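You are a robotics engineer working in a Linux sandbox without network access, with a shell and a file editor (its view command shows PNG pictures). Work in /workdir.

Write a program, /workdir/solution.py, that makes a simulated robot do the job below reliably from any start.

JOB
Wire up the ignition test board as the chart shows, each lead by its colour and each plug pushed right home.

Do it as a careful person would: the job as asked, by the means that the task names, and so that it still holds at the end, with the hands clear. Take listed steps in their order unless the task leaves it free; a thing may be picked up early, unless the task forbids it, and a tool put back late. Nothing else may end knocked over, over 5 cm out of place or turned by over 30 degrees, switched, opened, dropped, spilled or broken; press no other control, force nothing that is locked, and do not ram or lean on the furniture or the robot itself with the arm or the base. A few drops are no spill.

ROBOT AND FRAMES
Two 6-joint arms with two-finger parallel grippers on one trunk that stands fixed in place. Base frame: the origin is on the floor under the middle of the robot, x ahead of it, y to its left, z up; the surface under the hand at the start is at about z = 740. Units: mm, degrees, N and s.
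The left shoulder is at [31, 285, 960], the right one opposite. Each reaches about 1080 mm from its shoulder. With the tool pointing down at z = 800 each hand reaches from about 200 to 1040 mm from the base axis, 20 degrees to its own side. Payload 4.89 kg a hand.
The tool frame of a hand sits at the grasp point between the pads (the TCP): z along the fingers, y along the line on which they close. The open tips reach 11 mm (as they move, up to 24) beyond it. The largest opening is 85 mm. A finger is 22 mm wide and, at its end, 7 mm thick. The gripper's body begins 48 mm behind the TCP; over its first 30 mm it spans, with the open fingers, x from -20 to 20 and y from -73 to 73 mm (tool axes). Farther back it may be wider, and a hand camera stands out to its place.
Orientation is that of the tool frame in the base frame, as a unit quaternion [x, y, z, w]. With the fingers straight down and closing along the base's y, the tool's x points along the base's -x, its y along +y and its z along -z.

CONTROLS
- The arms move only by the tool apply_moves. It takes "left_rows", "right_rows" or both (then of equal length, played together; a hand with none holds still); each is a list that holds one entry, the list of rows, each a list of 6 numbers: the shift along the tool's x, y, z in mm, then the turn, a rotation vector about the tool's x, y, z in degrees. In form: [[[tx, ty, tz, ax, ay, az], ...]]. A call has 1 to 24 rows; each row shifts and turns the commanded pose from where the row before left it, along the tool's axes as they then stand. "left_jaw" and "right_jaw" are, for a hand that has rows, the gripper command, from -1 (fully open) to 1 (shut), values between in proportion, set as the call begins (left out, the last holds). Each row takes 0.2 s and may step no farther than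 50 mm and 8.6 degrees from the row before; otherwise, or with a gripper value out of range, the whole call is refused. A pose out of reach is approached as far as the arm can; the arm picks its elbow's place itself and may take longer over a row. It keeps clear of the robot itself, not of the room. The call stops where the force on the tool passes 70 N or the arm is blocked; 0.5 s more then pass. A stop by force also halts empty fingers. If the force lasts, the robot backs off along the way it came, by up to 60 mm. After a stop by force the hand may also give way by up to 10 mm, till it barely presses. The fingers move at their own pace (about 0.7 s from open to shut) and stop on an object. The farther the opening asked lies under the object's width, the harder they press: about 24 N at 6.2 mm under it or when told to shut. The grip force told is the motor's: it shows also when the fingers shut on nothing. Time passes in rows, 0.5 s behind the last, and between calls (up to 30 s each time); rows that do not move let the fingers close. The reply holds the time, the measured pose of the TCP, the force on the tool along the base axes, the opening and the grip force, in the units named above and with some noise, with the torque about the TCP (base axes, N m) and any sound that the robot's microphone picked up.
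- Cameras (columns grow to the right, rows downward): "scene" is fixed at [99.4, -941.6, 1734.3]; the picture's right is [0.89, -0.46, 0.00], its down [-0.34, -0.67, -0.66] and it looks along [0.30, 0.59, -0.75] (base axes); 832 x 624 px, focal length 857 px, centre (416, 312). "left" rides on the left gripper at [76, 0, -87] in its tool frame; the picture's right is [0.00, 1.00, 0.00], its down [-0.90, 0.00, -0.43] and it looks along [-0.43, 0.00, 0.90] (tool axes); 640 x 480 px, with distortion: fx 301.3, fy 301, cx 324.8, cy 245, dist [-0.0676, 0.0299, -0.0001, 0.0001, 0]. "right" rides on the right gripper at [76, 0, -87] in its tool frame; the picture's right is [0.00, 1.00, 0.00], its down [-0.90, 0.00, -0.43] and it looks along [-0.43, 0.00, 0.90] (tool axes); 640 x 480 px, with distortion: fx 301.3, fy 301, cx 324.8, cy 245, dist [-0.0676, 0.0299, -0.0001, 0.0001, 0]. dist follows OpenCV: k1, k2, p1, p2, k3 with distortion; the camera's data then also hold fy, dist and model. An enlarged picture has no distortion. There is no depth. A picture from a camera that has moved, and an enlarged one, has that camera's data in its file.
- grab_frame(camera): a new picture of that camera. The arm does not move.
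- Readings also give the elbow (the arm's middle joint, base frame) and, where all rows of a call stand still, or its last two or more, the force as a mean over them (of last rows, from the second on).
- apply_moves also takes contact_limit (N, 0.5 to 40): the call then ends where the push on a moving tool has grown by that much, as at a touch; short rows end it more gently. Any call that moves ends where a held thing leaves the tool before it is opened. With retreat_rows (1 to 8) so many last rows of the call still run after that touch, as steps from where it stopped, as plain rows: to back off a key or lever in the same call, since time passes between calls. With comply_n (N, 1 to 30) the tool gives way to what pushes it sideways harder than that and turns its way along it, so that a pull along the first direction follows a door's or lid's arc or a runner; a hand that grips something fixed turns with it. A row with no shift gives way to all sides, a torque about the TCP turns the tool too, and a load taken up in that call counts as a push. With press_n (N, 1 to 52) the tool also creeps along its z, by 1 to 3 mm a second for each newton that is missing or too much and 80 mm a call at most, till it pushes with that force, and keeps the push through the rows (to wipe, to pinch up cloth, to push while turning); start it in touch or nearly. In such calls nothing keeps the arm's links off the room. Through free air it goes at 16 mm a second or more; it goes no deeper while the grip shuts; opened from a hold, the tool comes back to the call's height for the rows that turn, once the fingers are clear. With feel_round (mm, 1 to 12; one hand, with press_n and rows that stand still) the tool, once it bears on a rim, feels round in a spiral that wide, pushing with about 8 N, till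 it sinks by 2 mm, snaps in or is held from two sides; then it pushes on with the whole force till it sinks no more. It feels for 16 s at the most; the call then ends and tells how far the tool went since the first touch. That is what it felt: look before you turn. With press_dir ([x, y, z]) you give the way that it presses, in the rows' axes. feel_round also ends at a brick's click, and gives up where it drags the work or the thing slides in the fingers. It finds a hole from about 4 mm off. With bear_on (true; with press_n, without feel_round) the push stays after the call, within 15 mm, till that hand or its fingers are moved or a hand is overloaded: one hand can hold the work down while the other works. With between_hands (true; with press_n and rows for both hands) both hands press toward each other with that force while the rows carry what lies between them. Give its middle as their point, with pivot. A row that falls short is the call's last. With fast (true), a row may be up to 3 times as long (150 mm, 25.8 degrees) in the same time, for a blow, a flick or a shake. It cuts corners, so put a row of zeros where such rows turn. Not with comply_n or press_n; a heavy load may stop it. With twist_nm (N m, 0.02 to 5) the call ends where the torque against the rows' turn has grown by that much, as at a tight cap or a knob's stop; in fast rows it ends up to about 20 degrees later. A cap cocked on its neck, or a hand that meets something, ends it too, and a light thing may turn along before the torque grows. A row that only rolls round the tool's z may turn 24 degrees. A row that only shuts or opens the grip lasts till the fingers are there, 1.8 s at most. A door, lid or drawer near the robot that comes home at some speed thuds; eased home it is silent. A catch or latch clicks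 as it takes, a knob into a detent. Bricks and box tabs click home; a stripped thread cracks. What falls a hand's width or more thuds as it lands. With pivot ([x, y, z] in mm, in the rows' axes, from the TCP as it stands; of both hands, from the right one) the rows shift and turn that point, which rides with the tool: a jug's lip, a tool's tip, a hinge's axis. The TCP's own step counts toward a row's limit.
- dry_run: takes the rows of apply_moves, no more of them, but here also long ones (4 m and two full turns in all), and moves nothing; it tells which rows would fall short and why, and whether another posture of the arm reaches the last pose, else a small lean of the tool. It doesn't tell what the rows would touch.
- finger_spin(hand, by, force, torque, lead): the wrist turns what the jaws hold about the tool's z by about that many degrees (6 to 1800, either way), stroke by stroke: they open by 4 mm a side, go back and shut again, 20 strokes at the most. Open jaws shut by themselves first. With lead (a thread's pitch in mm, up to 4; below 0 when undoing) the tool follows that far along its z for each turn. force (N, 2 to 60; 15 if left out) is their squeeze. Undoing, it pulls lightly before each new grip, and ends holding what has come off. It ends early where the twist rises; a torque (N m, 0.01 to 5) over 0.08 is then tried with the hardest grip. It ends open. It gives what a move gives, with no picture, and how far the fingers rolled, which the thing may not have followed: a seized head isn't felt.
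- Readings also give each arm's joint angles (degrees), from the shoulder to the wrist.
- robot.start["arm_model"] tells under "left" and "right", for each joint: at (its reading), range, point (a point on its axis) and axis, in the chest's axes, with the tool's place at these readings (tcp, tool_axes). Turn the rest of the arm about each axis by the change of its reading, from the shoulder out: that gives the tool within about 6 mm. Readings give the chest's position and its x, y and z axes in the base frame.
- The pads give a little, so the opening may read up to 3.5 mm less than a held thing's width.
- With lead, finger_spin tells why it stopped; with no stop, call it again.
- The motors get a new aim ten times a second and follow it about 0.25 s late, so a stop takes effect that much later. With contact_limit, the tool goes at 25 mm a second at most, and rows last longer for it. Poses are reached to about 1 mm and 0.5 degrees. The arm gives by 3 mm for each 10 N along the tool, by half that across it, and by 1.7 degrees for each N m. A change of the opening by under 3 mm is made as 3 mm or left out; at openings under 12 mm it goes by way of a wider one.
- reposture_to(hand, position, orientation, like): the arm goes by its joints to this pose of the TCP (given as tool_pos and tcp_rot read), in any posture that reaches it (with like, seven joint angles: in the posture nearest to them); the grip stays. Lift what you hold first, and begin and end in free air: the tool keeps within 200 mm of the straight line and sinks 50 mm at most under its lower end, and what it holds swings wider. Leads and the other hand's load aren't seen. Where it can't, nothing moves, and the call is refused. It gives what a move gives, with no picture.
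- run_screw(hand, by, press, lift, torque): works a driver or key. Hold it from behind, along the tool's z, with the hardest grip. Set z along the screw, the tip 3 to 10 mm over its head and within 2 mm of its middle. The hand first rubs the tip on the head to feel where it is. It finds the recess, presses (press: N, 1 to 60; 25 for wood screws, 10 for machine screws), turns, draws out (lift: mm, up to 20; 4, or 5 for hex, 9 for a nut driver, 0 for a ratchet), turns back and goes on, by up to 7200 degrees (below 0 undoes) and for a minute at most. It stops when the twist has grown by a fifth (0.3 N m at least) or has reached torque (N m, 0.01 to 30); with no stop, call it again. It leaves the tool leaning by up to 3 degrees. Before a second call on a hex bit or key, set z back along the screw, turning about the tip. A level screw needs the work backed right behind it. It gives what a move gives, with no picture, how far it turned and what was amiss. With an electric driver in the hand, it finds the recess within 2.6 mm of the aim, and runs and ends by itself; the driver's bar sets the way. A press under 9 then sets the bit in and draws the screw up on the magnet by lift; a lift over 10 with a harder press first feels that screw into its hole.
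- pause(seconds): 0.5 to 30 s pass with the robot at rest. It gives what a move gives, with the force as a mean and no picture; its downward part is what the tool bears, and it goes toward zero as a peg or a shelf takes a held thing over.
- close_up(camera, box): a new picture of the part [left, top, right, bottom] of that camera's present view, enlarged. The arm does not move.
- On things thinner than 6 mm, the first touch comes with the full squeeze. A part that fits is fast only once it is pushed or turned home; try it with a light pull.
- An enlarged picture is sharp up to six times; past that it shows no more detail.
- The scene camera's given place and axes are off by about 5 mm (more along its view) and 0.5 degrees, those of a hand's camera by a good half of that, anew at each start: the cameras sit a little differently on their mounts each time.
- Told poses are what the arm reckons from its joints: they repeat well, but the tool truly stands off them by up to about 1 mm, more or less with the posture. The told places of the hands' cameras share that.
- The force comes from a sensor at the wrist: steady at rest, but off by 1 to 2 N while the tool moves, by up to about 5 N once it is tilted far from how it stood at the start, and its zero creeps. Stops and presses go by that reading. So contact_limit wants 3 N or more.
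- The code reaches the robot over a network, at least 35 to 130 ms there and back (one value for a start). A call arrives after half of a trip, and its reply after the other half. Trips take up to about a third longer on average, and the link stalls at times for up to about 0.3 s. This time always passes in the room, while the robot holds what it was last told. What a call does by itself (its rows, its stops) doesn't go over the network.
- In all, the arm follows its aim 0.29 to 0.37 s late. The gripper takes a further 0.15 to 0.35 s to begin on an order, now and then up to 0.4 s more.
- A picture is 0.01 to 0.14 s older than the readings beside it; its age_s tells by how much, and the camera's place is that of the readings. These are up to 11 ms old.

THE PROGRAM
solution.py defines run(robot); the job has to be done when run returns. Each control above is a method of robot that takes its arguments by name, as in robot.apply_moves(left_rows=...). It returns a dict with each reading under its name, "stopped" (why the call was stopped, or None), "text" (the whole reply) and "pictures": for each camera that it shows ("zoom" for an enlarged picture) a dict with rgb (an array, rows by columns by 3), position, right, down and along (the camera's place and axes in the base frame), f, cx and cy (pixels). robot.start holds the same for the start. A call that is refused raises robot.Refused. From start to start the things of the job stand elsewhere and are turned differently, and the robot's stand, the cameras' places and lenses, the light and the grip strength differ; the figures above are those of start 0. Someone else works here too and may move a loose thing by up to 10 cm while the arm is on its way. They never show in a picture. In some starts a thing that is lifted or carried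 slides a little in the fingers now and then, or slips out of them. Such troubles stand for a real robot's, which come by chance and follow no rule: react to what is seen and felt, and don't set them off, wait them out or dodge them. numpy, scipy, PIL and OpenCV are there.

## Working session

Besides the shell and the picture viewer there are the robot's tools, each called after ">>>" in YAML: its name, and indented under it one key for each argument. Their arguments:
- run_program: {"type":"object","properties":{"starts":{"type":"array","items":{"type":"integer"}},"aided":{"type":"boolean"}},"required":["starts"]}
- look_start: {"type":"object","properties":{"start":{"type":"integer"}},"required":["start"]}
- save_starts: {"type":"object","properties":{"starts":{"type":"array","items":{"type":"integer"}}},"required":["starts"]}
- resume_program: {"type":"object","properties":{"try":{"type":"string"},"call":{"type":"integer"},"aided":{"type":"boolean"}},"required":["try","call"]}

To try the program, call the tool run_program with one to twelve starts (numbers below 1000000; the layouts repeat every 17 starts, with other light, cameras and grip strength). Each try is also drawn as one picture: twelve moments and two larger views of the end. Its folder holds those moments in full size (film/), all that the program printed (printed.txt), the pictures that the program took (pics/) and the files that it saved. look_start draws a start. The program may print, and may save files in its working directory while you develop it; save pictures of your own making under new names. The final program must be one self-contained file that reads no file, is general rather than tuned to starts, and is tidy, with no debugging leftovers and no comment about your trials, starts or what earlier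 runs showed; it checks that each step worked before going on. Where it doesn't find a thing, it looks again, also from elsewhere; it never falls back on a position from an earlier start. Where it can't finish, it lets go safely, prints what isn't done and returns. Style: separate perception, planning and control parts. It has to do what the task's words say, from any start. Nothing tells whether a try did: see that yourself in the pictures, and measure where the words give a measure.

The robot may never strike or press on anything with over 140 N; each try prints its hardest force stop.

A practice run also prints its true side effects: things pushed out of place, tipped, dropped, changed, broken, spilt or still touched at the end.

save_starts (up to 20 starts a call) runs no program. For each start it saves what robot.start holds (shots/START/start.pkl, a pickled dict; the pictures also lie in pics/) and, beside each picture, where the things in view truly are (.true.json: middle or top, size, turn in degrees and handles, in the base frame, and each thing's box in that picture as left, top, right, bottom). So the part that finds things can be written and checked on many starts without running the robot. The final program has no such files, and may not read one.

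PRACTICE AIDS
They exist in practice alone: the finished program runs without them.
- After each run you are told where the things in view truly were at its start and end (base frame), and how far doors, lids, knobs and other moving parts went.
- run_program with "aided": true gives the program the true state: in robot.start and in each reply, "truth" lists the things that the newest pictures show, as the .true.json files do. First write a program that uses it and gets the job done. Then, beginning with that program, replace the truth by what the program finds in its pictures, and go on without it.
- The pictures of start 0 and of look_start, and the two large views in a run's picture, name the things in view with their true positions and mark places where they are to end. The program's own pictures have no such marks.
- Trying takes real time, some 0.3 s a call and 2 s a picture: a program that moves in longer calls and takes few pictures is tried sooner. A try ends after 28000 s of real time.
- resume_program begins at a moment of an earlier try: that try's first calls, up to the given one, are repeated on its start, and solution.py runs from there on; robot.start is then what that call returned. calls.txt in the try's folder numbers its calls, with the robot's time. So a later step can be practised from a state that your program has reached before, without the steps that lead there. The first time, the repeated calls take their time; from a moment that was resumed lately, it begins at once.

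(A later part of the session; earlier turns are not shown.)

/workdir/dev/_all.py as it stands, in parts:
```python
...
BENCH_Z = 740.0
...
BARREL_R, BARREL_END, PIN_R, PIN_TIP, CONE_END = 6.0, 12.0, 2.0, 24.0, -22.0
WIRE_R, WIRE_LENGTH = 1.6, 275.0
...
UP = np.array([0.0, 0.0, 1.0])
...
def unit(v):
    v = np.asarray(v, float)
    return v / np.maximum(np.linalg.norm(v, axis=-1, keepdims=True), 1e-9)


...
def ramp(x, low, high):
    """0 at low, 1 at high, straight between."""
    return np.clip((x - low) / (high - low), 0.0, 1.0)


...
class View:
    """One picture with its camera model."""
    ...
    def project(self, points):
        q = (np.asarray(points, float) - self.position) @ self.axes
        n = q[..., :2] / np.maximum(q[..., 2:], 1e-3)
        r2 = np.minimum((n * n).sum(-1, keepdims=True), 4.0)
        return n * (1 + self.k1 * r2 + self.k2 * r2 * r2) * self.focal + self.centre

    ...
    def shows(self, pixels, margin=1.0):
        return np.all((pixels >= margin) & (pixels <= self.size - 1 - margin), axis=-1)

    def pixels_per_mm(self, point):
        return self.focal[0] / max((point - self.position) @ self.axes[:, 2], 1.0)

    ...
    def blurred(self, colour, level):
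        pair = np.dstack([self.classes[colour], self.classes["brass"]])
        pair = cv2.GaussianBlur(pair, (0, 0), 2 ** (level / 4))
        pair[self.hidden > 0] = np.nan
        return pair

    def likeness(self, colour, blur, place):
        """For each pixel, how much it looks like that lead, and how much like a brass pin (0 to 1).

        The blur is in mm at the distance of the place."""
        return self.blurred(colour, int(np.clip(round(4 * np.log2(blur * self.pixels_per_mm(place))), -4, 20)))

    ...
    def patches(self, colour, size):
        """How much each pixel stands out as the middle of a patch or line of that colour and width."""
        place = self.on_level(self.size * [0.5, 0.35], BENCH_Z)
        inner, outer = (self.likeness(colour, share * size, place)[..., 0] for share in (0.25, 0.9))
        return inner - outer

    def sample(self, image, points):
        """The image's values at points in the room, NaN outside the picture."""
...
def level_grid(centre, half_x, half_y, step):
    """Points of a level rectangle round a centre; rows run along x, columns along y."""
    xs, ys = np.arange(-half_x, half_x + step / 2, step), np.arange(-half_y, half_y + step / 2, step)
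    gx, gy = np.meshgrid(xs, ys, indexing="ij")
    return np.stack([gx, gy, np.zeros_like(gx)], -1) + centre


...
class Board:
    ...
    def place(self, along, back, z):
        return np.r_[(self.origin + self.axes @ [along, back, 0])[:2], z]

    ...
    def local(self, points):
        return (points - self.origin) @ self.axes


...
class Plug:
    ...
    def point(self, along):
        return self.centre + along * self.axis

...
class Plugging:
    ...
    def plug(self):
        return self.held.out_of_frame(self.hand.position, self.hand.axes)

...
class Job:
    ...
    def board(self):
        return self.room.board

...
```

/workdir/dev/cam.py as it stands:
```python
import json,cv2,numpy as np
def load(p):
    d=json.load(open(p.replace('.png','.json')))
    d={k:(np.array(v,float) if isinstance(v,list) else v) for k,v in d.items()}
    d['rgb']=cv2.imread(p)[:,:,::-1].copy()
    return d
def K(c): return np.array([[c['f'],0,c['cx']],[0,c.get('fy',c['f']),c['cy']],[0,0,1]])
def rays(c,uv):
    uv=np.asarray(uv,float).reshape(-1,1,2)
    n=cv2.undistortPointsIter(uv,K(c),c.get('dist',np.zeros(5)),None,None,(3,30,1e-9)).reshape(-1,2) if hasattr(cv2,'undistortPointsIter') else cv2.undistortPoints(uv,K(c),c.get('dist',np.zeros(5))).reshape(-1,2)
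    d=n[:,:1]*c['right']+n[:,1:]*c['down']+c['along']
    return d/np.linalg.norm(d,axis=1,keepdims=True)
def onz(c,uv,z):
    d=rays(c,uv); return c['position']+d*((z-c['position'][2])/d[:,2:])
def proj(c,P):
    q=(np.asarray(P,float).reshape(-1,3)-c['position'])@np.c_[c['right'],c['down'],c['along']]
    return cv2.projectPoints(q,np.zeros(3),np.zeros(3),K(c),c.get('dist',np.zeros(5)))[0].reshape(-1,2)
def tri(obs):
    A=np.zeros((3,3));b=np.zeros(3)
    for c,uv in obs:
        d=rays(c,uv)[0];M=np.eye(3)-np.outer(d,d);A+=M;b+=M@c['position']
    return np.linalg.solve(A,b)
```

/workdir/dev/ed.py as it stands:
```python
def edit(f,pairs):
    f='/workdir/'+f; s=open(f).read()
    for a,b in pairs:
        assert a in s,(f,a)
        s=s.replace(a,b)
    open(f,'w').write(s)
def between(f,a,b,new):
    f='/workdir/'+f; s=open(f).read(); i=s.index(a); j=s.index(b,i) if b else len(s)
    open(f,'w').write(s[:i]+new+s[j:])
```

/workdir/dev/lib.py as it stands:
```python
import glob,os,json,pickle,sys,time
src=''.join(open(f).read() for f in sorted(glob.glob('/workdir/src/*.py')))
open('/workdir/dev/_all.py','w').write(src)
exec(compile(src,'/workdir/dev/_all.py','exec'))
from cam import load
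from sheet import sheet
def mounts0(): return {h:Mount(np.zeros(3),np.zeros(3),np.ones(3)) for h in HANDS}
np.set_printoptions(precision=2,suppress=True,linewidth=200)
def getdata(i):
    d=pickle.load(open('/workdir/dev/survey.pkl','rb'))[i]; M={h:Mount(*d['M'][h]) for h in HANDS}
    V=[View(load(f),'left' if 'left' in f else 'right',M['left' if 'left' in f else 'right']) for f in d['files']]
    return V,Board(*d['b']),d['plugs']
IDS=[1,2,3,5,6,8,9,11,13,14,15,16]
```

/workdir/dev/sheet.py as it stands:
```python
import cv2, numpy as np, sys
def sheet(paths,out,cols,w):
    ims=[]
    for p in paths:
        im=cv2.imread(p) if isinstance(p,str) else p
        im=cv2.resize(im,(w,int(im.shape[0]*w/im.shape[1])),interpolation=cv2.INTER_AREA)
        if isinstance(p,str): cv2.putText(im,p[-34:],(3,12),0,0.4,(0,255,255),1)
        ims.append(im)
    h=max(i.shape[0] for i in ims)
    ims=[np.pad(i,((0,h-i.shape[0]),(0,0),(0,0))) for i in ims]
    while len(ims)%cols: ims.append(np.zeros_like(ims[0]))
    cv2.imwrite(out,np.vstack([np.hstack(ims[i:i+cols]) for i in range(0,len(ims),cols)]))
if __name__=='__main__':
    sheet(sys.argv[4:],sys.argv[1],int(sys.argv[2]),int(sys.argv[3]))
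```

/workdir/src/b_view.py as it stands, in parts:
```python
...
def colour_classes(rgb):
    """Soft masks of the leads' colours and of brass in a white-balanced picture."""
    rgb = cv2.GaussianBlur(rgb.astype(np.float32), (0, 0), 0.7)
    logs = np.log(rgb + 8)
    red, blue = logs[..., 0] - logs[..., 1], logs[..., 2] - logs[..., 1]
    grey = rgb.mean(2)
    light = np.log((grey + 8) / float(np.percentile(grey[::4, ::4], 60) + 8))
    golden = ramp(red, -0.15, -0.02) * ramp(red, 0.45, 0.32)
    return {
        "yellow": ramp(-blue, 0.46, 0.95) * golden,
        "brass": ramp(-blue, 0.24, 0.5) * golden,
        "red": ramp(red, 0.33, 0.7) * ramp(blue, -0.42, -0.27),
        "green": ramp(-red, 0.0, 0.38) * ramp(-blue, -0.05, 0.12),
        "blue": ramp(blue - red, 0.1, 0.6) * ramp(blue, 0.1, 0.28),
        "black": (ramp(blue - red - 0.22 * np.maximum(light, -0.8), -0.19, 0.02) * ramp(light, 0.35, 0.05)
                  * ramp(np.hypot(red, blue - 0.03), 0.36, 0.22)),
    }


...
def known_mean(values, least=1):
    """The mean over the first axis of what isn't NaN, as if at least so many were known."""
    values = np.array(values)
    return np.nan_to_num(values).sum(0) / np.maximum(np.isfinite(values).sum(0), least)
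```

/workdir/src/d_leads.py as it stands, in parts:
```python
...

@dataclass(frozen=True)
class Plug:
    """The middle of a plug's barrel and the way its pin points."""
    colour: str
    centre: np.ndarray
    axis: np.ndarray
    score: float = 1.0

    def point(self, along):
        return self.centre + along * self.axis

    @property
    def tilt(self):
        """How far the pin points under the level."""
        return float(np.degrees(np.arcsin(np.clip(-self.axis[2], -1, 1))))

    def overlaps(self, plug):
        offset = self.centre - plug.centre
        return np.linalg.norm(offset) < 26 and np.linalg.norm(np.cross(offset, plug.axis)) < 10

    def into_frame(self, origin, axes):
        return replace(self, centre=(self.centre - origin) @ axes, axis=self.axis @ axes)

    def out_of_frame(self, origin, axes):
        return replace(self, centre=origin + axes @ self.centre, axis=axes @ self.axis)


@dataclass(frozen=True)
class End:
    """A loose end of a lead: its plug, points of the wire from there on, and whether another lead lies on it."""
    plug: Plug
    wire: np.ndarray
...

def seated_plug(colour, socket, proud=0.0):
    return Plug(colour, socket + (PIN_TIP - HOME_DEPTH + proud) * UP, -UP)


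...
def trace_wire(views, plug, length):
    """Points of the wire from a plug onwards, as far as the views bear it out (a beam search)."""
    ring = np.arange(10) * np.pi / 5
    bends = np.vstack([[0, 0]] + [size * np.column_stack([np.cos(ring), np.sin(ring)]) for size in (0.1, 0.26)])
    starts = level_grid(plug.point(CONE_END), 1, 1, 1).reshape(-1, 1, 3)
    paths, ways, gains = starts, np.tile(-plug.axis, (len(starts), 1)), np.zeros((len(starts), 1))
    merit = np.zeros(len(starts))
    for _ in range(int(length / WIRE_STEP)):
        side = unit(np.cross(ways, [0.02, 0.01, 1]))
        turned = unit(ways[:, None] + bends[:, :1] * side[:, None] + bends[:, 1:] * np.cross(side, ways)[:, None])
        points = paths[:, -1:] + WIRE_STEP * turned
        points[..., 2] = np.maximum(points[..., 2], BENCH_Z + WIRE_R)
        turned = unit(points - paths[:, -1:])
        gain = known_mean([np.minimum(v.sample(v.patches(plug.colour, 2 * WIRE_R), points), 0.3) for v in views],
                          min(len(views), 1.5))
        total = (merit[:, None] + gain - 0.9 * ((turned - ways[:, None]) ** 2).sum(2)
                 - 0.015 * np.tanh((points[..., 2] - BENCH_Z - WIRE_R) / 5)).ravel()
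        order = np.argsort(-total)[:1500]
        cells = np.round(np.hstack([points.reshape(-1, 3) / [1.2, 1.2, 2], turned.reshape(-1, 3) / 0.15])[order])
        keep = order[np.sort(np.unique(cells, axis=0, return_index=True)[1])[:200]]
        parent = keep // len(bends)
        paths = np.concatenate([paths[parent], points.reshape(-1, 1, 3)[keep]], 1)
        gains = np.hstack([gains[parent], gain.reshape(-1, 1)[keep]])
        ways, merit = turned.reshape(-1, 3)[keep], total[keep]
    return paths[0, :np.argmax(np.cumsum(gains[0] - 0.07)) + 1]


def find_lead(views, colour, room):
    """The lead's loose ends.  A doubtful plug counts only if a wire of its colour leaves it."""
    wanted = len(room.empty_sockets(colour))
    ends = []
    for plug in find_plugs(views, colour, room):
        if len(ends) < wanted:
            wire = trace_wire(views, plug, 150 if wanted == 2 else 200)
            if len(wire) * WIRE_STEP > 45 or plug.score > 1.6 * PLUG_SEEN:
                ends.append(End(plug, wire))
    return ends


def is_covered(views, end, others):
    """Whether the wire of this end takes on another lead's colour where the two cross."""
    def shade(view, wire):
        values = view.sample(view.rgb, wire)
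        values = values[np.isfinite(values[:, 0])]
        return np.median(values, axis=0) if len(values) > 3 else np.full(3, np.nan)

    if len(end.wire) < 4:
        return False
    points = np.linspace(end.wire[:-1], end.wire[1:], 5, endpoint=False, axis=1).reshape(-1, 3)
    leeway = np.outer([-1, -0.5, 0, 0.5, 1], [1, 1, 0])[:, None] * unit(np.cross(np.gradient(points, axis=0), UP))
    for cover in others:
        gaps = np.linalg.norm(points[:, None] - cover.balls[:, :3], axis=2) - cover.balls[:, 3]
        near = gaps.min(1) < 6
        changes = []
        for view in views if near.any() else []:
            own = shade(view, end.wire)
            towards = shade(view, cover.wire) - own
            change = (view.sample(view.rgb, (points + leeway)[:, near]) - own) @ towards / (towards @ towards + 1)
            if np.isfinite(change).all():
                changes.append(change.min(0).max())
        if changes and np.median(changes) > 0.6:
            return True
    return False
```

View /workdir/runs/012_start1/film.png

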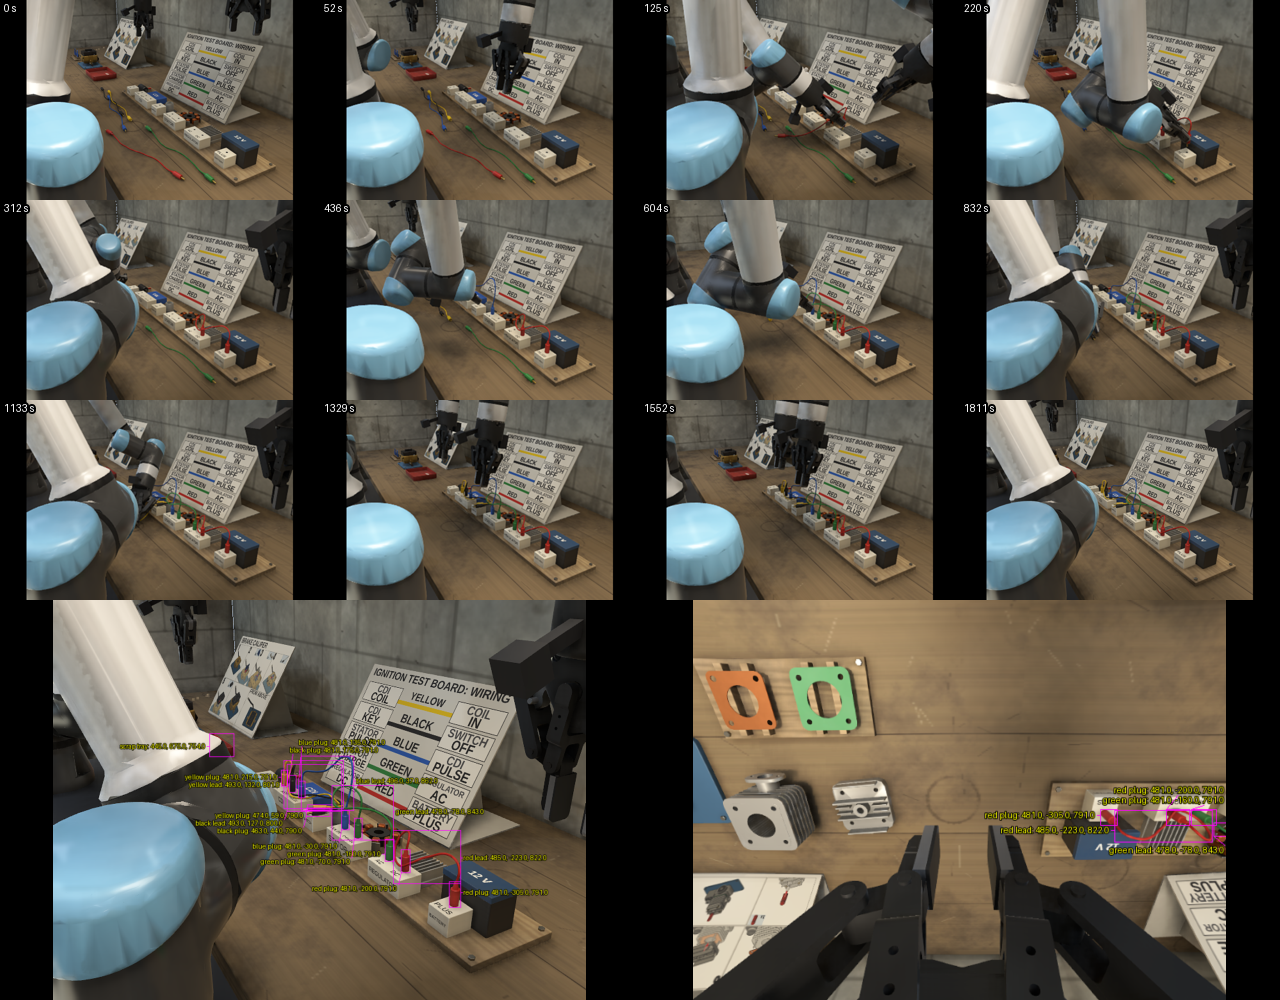

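```bash
cd /workdir/dev && cat > t_cr2.py <<'E'
from lib import *
sets=pickle.load(open('cross.pkl','rb'))
def course(end):
    pts=np.vstack([end.plug.point(np.array([[12.],[0],[-12]])),end.wire])
    s=np.r_[0,np.cumsum(np.linalg.norm(np.diff(pts,axis=0),axis=1))]
    t=np.arange(0,s[-1],1.0)
    return ndimage.gaussian_filter1d(np.column_stack([np.interp(t,s,c) for c in pts.T]),2,axis=0,mode='nearest')
def meets(a,b):
    d=np.linalg.norm(a[:,None,:2]-b[:,:2],axis=2); j=d.argmin(1); tb=unit(np.gradient(b,axis=0))
    side=np.cross(tb[j],a-b[j])[:,2]
    return [(i,j[i]) for i in np.nonzero(side[:-1]*side[1:]<0)[0] if d[i,j[i]]<1.5 and 0<j[i]<len(b)-1]
def gap(view,colour,path,i):
    lo,hi=max(i-30,0),i+31
    p=path[lo:hi]; n=unit(np.cross(np.gradient(p,axis=0),UP))
    L=view.sample(view.likeness(colour,0.3,path[i]),p+np.array([-2,-1,0,1,2.])[:,None,None]*n)[...,0].max(0)
    w=L[max(i-lo-9,0):i-lo+10]
    if not np.isfinite(w).all(): return np.nan
    return 1-w.min()/max(np.nanmedian(L),0.1)
if __name__=='__main__':
  for name,V,room,ends in sets:
    for v in V: v.rgb=v.rgb.astype(np.float32)
    print('==',name)
    E=[e for c in ends for e in ends[c]]; C=[course(e) for e in E]; done=[]
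    for x,(e,a) in enumerate(zip(E,C)):
        for o,b in list(zip(E,C))[x+1:]:
            if o.plug.colour==e.plug.colour: continue
            for i,j in meets(a,b):
                dup=any(np.linalg.norm(a[i]-q)<12 and k==(e.plug.colour,o.plug.colour) for k,q in done); done.append(((e.plug.colour,o.plug.colour),a[i]))
                ga=[gap(v,e.plug.colour,a,i) for v in V]; gb=[gap(v,o.plug.colour,b,j) for v in V]
                ang=np.degrees(np.arccos(abs(unit(a[min(i+3,len(a)-1)]-a[max(i-3,0)])@unit(b[min(j+3,len(b)-1)]-b[max(j-3,0)]))))
                print('   ' if dup else ' * ',e.plug.colour,i,o.plug.colour,j,room.board.local(a[i]).round(),'dz %.0f ang %.0f'%(a[i,2]-b[j,2],ang),'gaps %.2f %.2f'%(np.nanmedian(ga),np.nanmedian(gb)),'n',np.isfinite(ga).sum())
    View.blurred.cache_clear()
    for v in V: v.__dict__.pop('classes',None); v.rgb=None
E
python t_cr2.py 2>/dev/null | cut -c1-110 > o0.txt; grep -c . o0.txt; grep '==\| \* ' o0.txt
```

```text
118
== L1
 *  yellow 111 black 169 [   8. -109.  -40.] dz 3 ang 34 gaps 0.03 1.00 n 4
 *  yellow 162 black 117 [  59. -108.  -43.] dz -5 ang 28 gaps 1.00 0.29 n 4
 *  black 179 blue 301 [   0. -115.  -43.] dz -0 ang 50 gaps 1.00 0.00 n 4
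== L2
 *  black 111 blue 165 [  28. -121.  -42.] dz -0 ang 43 gaps 0.02 0.96 n 4
== L5
 *  yellow 145 black 94 [ 120. -100.  -42.] dz 0 ang 54 gaps 1.00 0.98 n 6
 *  green 218 red 157 [ 492. -187.  -42.] dz 0 ang 54 gaps 0.03 1.00 n 3
== L6
 *  yellow 282 black 24 [ 183. -110.  130.] dz 168 ang 66 gaps 1.00 0.01 n 3
 *  yellow 108 blue 42 [ 264. -137.  -21.] dz 16 ang 82 gaps 0.51 0.03 n 6
 *  yellow 96 blue 48 [ 259. -140.  -43.] dz -4 ang 34 gaps 1.00 0.04 n 7
 *  yellow 152 blue 104 [ 209. -162.  -39.] dz 4 ang 25 gaps 0.10 1.00 n 5
 *  yellow 206 blue 158 [ 164. -191.  -40.] dz 2 ang 28 gaps 0.18 1.00 n 3
== L9
 *  green 210 red 164 [ 530. -126.  -43.] dz 0 ang 23 gaps 0.08 1.00 n 5
== L11
== L13
 *  yellow 93 blue 2 [ 275. -130.  -43.] dz -6 ang 23 gaps 1.00 0.02 n 6
 *  black 249 blue 146 [ 136. -156.  -43.] dz -0 ang 57 gaps 0.03 0.78 n 4
== L14
 *  black 179 blue 217 [ 107. -157.  -29.] dz 13 ang 21 gaps 0.21 0.00 n 4
 *  black 192 blue 230 [ 119. -160.  -28.] dz 14 ang 5 gaps 0.19 0.01 n 4
== L16
 *  yellow 149 black 252 [  99. -136.  -42.] dz -7 ang 56 gaps 0.98 0.98 n 6
== start1p15
 *  yellow 174 black 112 [  61. -108.  -41.] dz 1 ang 38 gaps 1.00 0.49 n 1
== start1p94
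 *  yellow 169 black 112 [  66. -106.  -42.] dz -2 ang 33 gaps 1.00 0.57 n 3
 *  yellow 218 black 162 [  17. -110.  -42.] dz 0 ang 29 gaps 0.11 1.00 n 3
== start1p97
 *  yellow 208 black 215 [  30. -133.  -42.] dz -4 ang 27 gaps 1.00 0.58 n 3
 *  yellow 264 black 270 [ -23. -117.  -42.] dz -0 ang 19 gaps 0.04 1.00 n 3
== start1p102
 *  yellow 99 black 108 [ 200. -166.  -42.] dz -18 ang 61 gaps 0.10 1.00 n 3
 *  yellow 207 black 129 [  95. -153.  -42.] dz -4 ang 31 gaps 1.00 0.34 n 3
 *  yellow 267 black 69 [  39. -131.  -42.] dz -0 ang 22 gaps 0.08 1.00 n 3
== start1p105
 *  yellow 189 black 182 [ 168. -163.  -42.] dz -0 ang 28 gaps 0.04 1.00 n 3
 *  yellow 236 black 230 [ 121. -155.  -42.] dz -3 ang 20 gaps 1.00 0.39 n 3
 *  yellow 288 black 57 [  73. -137.  -42.] dz -1 ang 20 gaps 0.08 1.00 n 3
== start1p182
 *  yellow 221 black 128 [292. -78.  -4.] dz 1 ang 42 gaps 0.04 1.00 n 3
 *  yellow 257 black 93 [ 268. -101.  -17.] dz -1 ang 24 gaps 1.00 0.65 n 3
 *  yellow 301 black 47 [ 249. -134.  -37.] dz -1 ang 35 gaps 0.04 1.00 n 3
== start1p238
 *  yellow 44 black 36 [ 117. -121.  -35.] dz 2 ang 26 gaps 0.05 1.00 n 3
 *  yellow 73 black 69 [114. -93. -29.] dz -5 ang 36 gaps 1.00 1.00 n 3
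== start10p15
 *  yellow 82 black 197 [ -15. -120.  -41.] dz 0 ang 45 gaps 0.01 1.00 n 3
 *  yellow 175 black 107 [ 69. -98. -41.] dz -1 ang 50 gaps 1.00 1.00 n 3
 *  green 261 red 83 [ 537. -135.  -41.] dz 0 ang 32 gaps 0.05 1.00 n 2
== start10p50
 *  yellow 169 black 118 [  58. -105.  -41.] dz -0 ang 44 gaps 1.00 0.91 n 2
 *  green 261 red 83 [ 537. -135.  -41.] dz 0 ang 34 gaps 0.10 1.00 n 3
== start10p100
 *  yellow 170 black 118 [  57. -105.  -41.] dz -2 ang 43 gaps 1.00 0.64 n 2
== start12p65
 *  yellow 171 black 100 [ 187. -151.  -43.] dz -17 ang 40 gaps 1.00 1.00 n 3
 *  black 41 blue 9 [ 236. -183.  -30.] dz 8 ang 44 gaps 0.44 0.10 n 3
```

```bash
cd /workdir/dev && cat > /tmp/b.py <<'E'
import sys; sys.path.insert(0,'/workdir/dev')
from t_cr2 import *
ims=[]
for name,V,room,ends in sets:
    for n,u,w in (('start10p15',30,-110),('start10p50',30,-110),('L1',30,-110),('L5',120,-100),('L16',99,-136),('start12p65',200,-160),('L6',215,-160),('L14',110,-157)):
        if n!=name: continue
        g=level_grid(room.board.place(u,w,BENCH_Z+2),40,75,0.25)[::-1,::-1]
        v=max(V,key=lambda v:v.pixels_per_mm(g[160,300])*v.shows(v.project(g[160,300]),40)*(v.project(g[160,300])[1]<300))
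        im=np.clip(np.nan_to_num(v.sample(v.rgb.astype(np.float32)/v.mount.white.astype(np.float32),g))*1.4,0,255).astype(np.uint8)[...,::-1].copy(); cv2.putText(im,name,(5,25),0,0.8,(0,255,255),2); ims.append(im)
sheet(ims,'s1.png',3,500)
E
python /tmp/b.py
```

```text
(no output)
```

View /workdir/dev/s1.png

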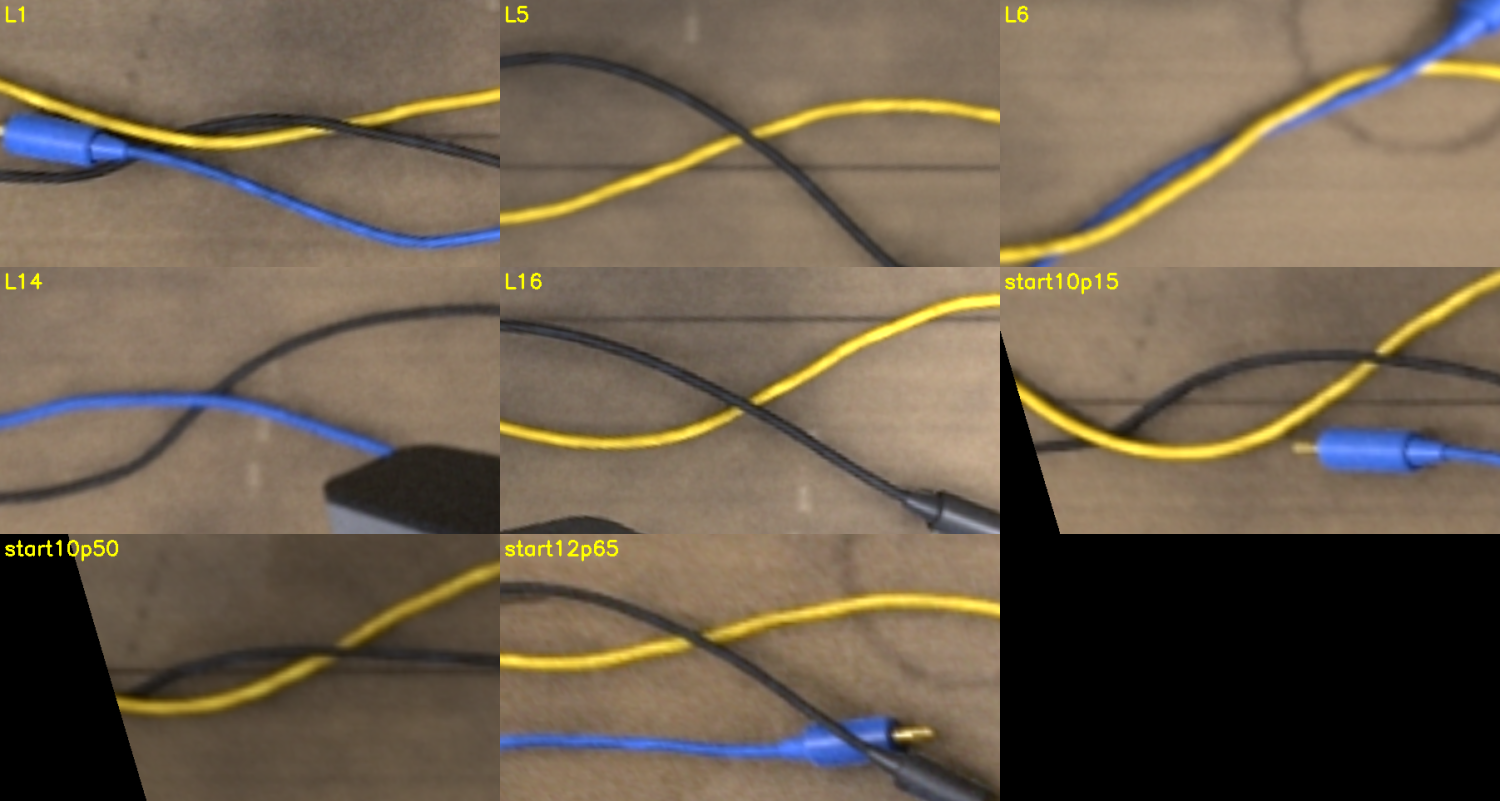

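```bash
cd /workdir/dev && cat > /tmp/e1.py <<'E'
import sys; sys.path.insert(0,'/workdir/dev')
from ed import *
between('src/d_leads.py','@dataclass(frozen=True)\nclass End:','def seated_plug','''@dataclass(frozen=True)
class Crossing:
    """Where a lead passes over or under the lead of that colour; along is in mm from the front of its plug."""
    along: int
    colour: str
    on_top: bool


@dataclass(frozen=True)
class End:
    """A loose end of a lead: its plug, points of the wire from there on, and its crossings in their order."""
    plug: Plug
    wire: np.ndarray
    crossings: tuple = ()

    @property
    def balls(self):
        plug = [np.r_[self.plug.point(along), radius] for along, radius in
                ((-17, 3.5), (-8, BARREL_R), (0, BARREL_R), (8, BARREL_R), (16, PIN_R), (22, PIN_R))]
        return np.vstack([plug, np.column_stack([self.wire, np.full(len(self.wire), WIRE_R)])])

    @cached_property
    def course(self):
        """Points a millimetre apart along the barrel and the wire."""
        corners = np.vstack([self.plug.point(BARREL_END), self.wire])
        lengths = np.r_[0, np.cumsum(np.linalg.norm(np.diff(corners, axis=0), axis=1))]
        points = np.column_stack([np.interp(np.arange(lengths[-1]), lengths, column) for column in corners.T])
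        return ndimage.gaussian_filter1d(points, 2, axis=0, mode="nearest")


''')
between('src/d_leads.py','def is_covered(',None,'''def interruption(views, end, along):
    """How far the lead's colour is broken off near that point of its course (0 to 1), or NaN if it isn't seen."""
    stretch = np.arange(max(along - 30, 0), min(along + 31, len(end.course)))
    points = end.course[stretch]
    leeway = ramp(stretch, 24, 40)[:, None] * unit(np.cross(np.gradient(points, axis=0), UP))
    breaks = []
    for view in views:
        likeness = view.likeness(end.plug.colour, 0.3, end.course[along])
        values = view.sample(likeness, points + np.multiply.outer(np.arange(-2, 3), leeway))[..., 0].max(0)
        near = values[np.abs(stretch - along) < 10]
        if np.isfinite(near).all() and np.nanmedian(values) > 0.2:
            breaks.append(1 - near.min() / np.nanmedian(values))
    return np.median(breaks) if breaks else np.nan


def find_crossings(views, end, others):
    """The lead whose colour is broken off at a crossing lies under.  Black is hard to see next to a bright wire."""
    crossings = []
    for crossed in others:
        distances = np.linalg.norm(end.course[:, None, :2] - crossed.course[:, :2], axis=2)
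        nearest = distances.argmin(1)
        side = np.cross(np.gradient(crossed.course, axis=0)[nearest], end.course - crossed.course[nearest])[:, 2]
        for along in np.nonzero((side[:-1] * side[1:] < 0) & (distances.min(1)[:-1] < 1.5))[0]:
            own, theirs = (interruption(views, e, i) * (0.7 if e.plug.colour == "black" else 1)
                           for e, i in ((end, along), (crossed, nearest[along])))
            known = any(c.colour == crossed.plug.colour and abs(c.along - along) < 15 for c in crossings)
            if np.maximum(own, theirs) > 0.55 and not known:
                crossings.append(Crossing(int(along), crossed.plug.colour, bool(own < theirs)))
    return tuple(sorted(crossings, key=lambda crossing: crossing.along))

''')
edit('src/d_leads.py',[("150 if wanted == 2 else 200","160 if wanted == 2 else 200")])
E
python /tmp/e1.py; cat > t_cr3.py <<'E'
from lib import *
sets=pickle.load(open('cross.pkl','rb'))
for name,V,room,ends in sets:
    for v in V: v.rgb=v.rgb.astype(np.float32)
    E=[End(e.plug,trace_wire(V,e.plug,160 if len(ends[c])==2 else 200)) for c in ends for e in ends[c]]
    out=[]
    for e in E:
        X=find_crossings(V,e,[o for o in E if o.plug.colour!=e.plug.colour])
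        if X: out.append(f"{e.plug.colour}@{room.board.local(e.plug.centre)[0]:.0f}:"+','.join(f"{x.along}{'>' if x.on_top else '<'}{x.colour[:3]}" for x in X))
    print(name,' | '.join(out),flush=True)
    View.blurred.cache_clear(); View.patches.cache_clear()
    for v in V: v.__dict__.pop('classes',None); v.rgb=None
E
python t_cr3.py 2>&1 | cut -c1-200
```

```text
L1 yellow@-87:111>bla,162<bla | yellow@218:177<bla | black@161:116>yel,168<yel,180<blu | blue@-25:36>bla
L2 black@-68:111>blu | blue@176:164<bla | blue@-122:174<bla
L5 yellow@251:145<bla | black@182:93>yel | green@597:120>red | red@629:157<gre | red@331:180<gre
L6 yellow@333:96<blu,151>blu | blue@287:48>yel,103<yel
L9 green@646:129>red | red@387:163<gre
L11 
L13 yellow@353:93<blu | black@207:87>blu | blue@265:2>yel,144<bla
L14 
L16 yellow@-33:148<bla | black@165:87>yel
start1p15 yellow@219:174<bla | black@158:111>yel
start1p94 yellow@219:169<bla | yellow@-87:120>bla,167<bla | black@163:112>yel,160<yel
start1p97 yellow@-78:128<bla | black@-79:125>yel
start1p102 yellow@-12:127<bla | black@-16:125>yel
start1p105 yellow@329:185>bla | yellow@40:100<bla,151>bla | black@28:108>yel,161<yel
start1p182 yellow@232:39>bla,79<bla,115>bla | black@245:47<yel,92>yel,127<yel
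start1p238 yellow@116:44>bla,73<bla | black@130:36<yel,69>yel
start10p15 yellow@-75:175<bla | yellow@208:160<bla | black@162:107>yel | green@595:74>red | red@468:82<gre
start10p50 yellow@207:169<bla | black@162:118>yel | green@598:76>red | red@468:82<gre
start10p100 yellow@208:170<bla | black@162:118>yel
start12p65 yellow@343:171<bla | yellow@35:167<bla | black@261:41>blu,100>yel | blue@233:9<bla
```

```bash
cd /workdir/dev && cat > /tmp/b.py <<'E'
import sys; sys.path.insert(0,'/workdir/dev')
from lib import *
sets=pickle.load(open('/workdir/dev/cross.pkl','rb'))
ims=[]
for name,V,room,ends in sets:
    for n,u,w in (('start1p97',0,-130),('start1p102',60,-140),('L14',110,-157),('start10p15',-10,-110),('L11',60,-140),('start1p105',100,-150)):
        if n!=name: continue
        for v in V: v.rgb=v.rgb.astype(np.float32)
        c=room.board.place(u,w,BENCH_Z+2)
        v=max(V,key=lambda v:v.pixels_per_mm(c)*v.shows(v.project(c),40)*(v.project(c)[1]<300))
        px=v.project(c); x0,y0=int(px[0])-110,int(px[1])-55
        im=cv2.warpAffine(np.clip(v.rgb*1.4,0,255).astype(np.uint8),np.array([[3.4,0,-x0*3.4],[0,3.4,-y0*3.4]]),(750,375))[...,::-1].copy()
        E=[End(e.plug,trace_wire(V,e.plug,160 if len(ends[c])==2 else 200)) for c in ends for e in ends[c]]
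        for e in E:
            q=(v.project(e.course[::4])-[x0,y0])*3.4
            for p in q: cv2.circle(im,tuple(map(int,p)),2,dict(black=(255,255,255),yellow=(0,0,255),blue=(255,255,0)).get(e.plug.colour,(0,255,0)),-1)
        cv2.putText(im,name,(5,25),0,0.8,(0,255,255),2); ims.append(im)
sheet(ims,'s1.png',2,750)
E
python /tmp/b.py
```

```text
(no output)
```

View /workdir/dev/s1.png

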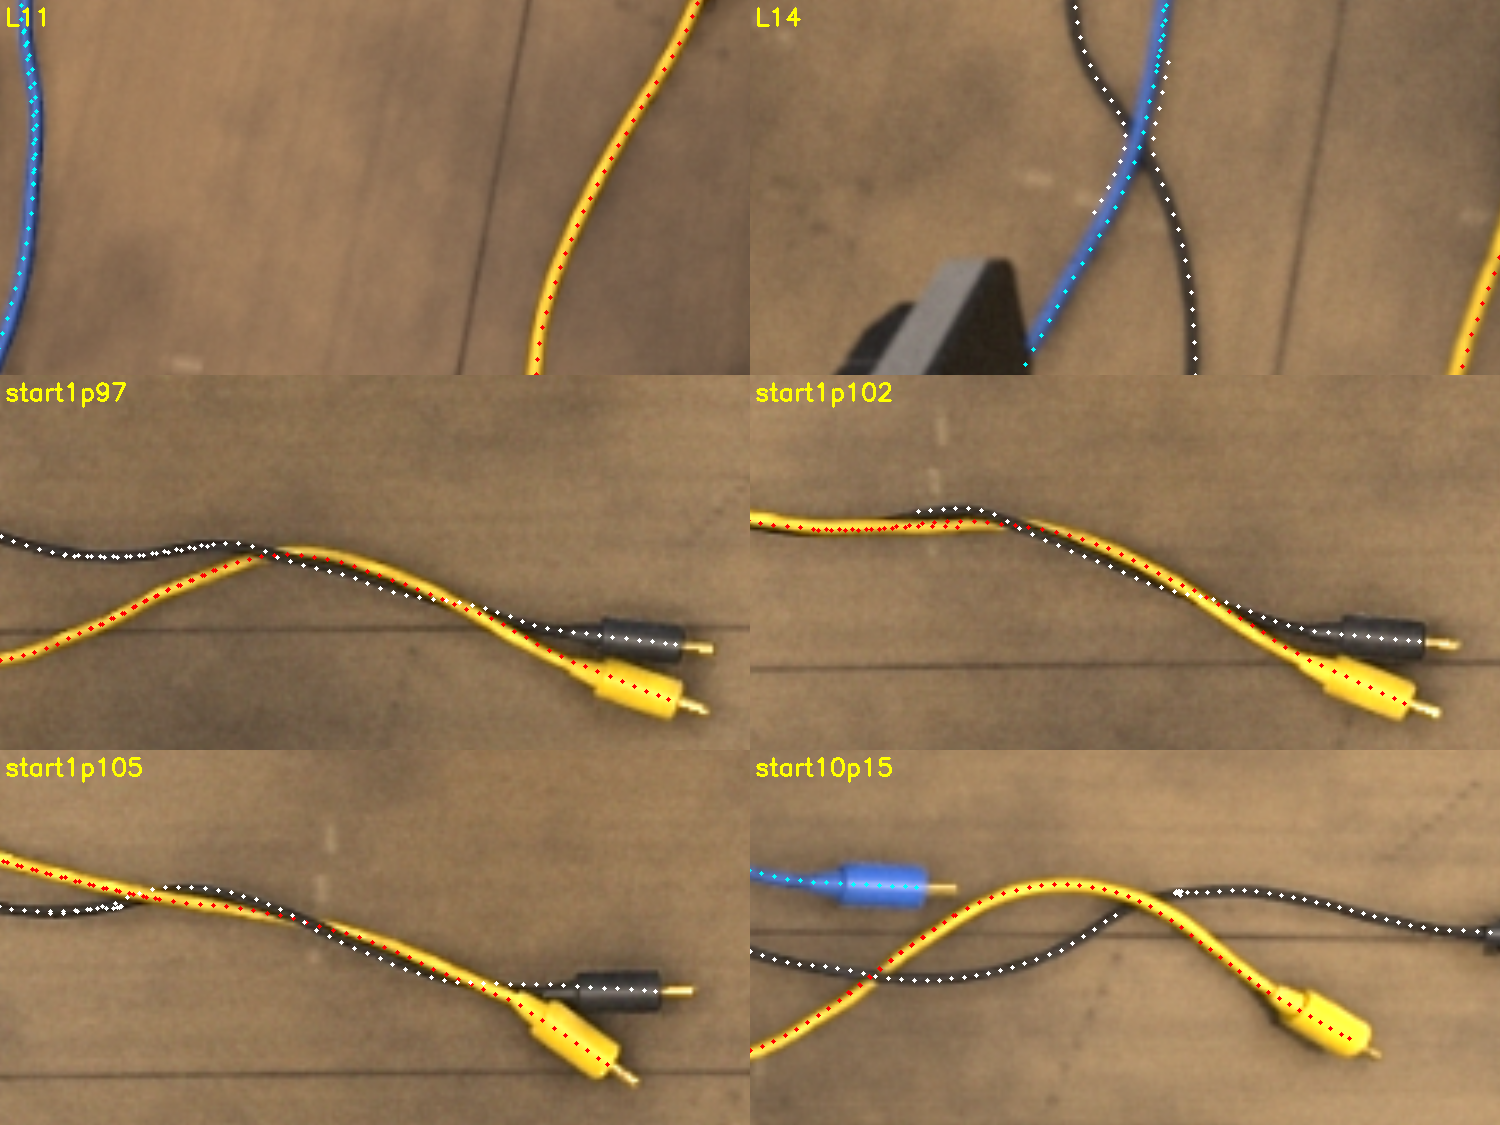

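```bash
cd /workdir/dev && cat > /tmp/e2.py <<'E'
import sys; sys.path.insert(0,'/workdir/dev')
from ed import *
edit('src/d_leads.py',[('''known_mean([np.minimum(v.sample(v.patches(plug.colour, 2 * WIRE_R), points), 0.3) for v in views],''','''known_mean([np.clip(v.sample(v.patches(plug.colour, 2 * WIRE_R), points), 0, 0.3) for v in views],''')])
edit('src/b_view.py',[('''    return {
        "yellow"''','''    bluish = ramp(blue - red, 0.1, 0.6) * ramp(blue, 0.1, 0.28)
    beside_blue = ramp(cv2.dilate(bluish, np.ones((3, 3), np.uint8)), 0.3, 0.8)
    return {
        "yellow"'''),('''"blue": ramp(blue - red, 0.1, 0.6) * ramp(blue, 0.1, 0.28),''','''"blue": bluish,'''),
('''* ramp(np.hypot(red, blue - 0.03), 0.36, 0.22)),''','''* ramp(np.hypot(red, blue - 0.03), 0.36, 0.22) * (1 - beside_blue)),''')])
E
python /tmp/e2.py; (python t_cr3.py 2>&1 | cut -c1-200) ; python /tmp/b.py
```

```text
L1 yellow@-87:112>bla,161<bla | yellow@218:177<bla | black@161:117>yel,166<yel,179<blu | blue@-25:35>bla
L2 black@-68:111>blu | blue@176:164<bla | blue@-122:174<bla
L5 yellow@251:145<bla | black@182:93>yel | green@597:120>red | red@629:157<gre | red@331:179<gre
L6 yellow@333:93<blu,150>blu | blue@287:48>yel,104<yel
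L9 green@646:130>red | red@387:162<gre
L11 
L13 yellow@353:93<blu | black@207:87>blu | blue@265:2>yel,144<bla
L14 black@247:167<blu | black@-48:169<blu | blue@211:128>bla
L16 yellow@-33:148<bla | yellow@264:188<bla | black@165:87>yel
start1p15 yellow@219:174<bla | black@158:112>yel
start1p94 yellow@219:168<bla | yellow@-87:119>bla,167<bla | black@163:111>yel,161<yel
start1p97 yellow@-78:127<bla | black@-79:124>yel
start1p102 yellow@-12:127<bla | black@-16:125>yel
start1p105 yellow@329:187>bla | yellow@40:98<bla,150>bla | black@28:107>yel,159<yel
start1p182 yellow@232:39>bla,79<bla,114>bla | black@245:47<yel,92>yel,127<yel
start1p238 yellow@116:44>bla,73<bla | black@130:36<yel,69>yel
start10p15 yellow@-75:175<bla | yellow@208:160<bla | black@162:106>yel | green@595:73>red | red@468:83<gre
start10p50 yellow@207:169<bla | black@162:118>yel | green@598:76>red | red@468:82<gre
start10p100 yellow@208:168<bla | black@162:115>yel
start12p65 yellow@343:171<bla | yellow@35:166<bla | black@261:42<blu,100>yel | blue@233:9>bla
```

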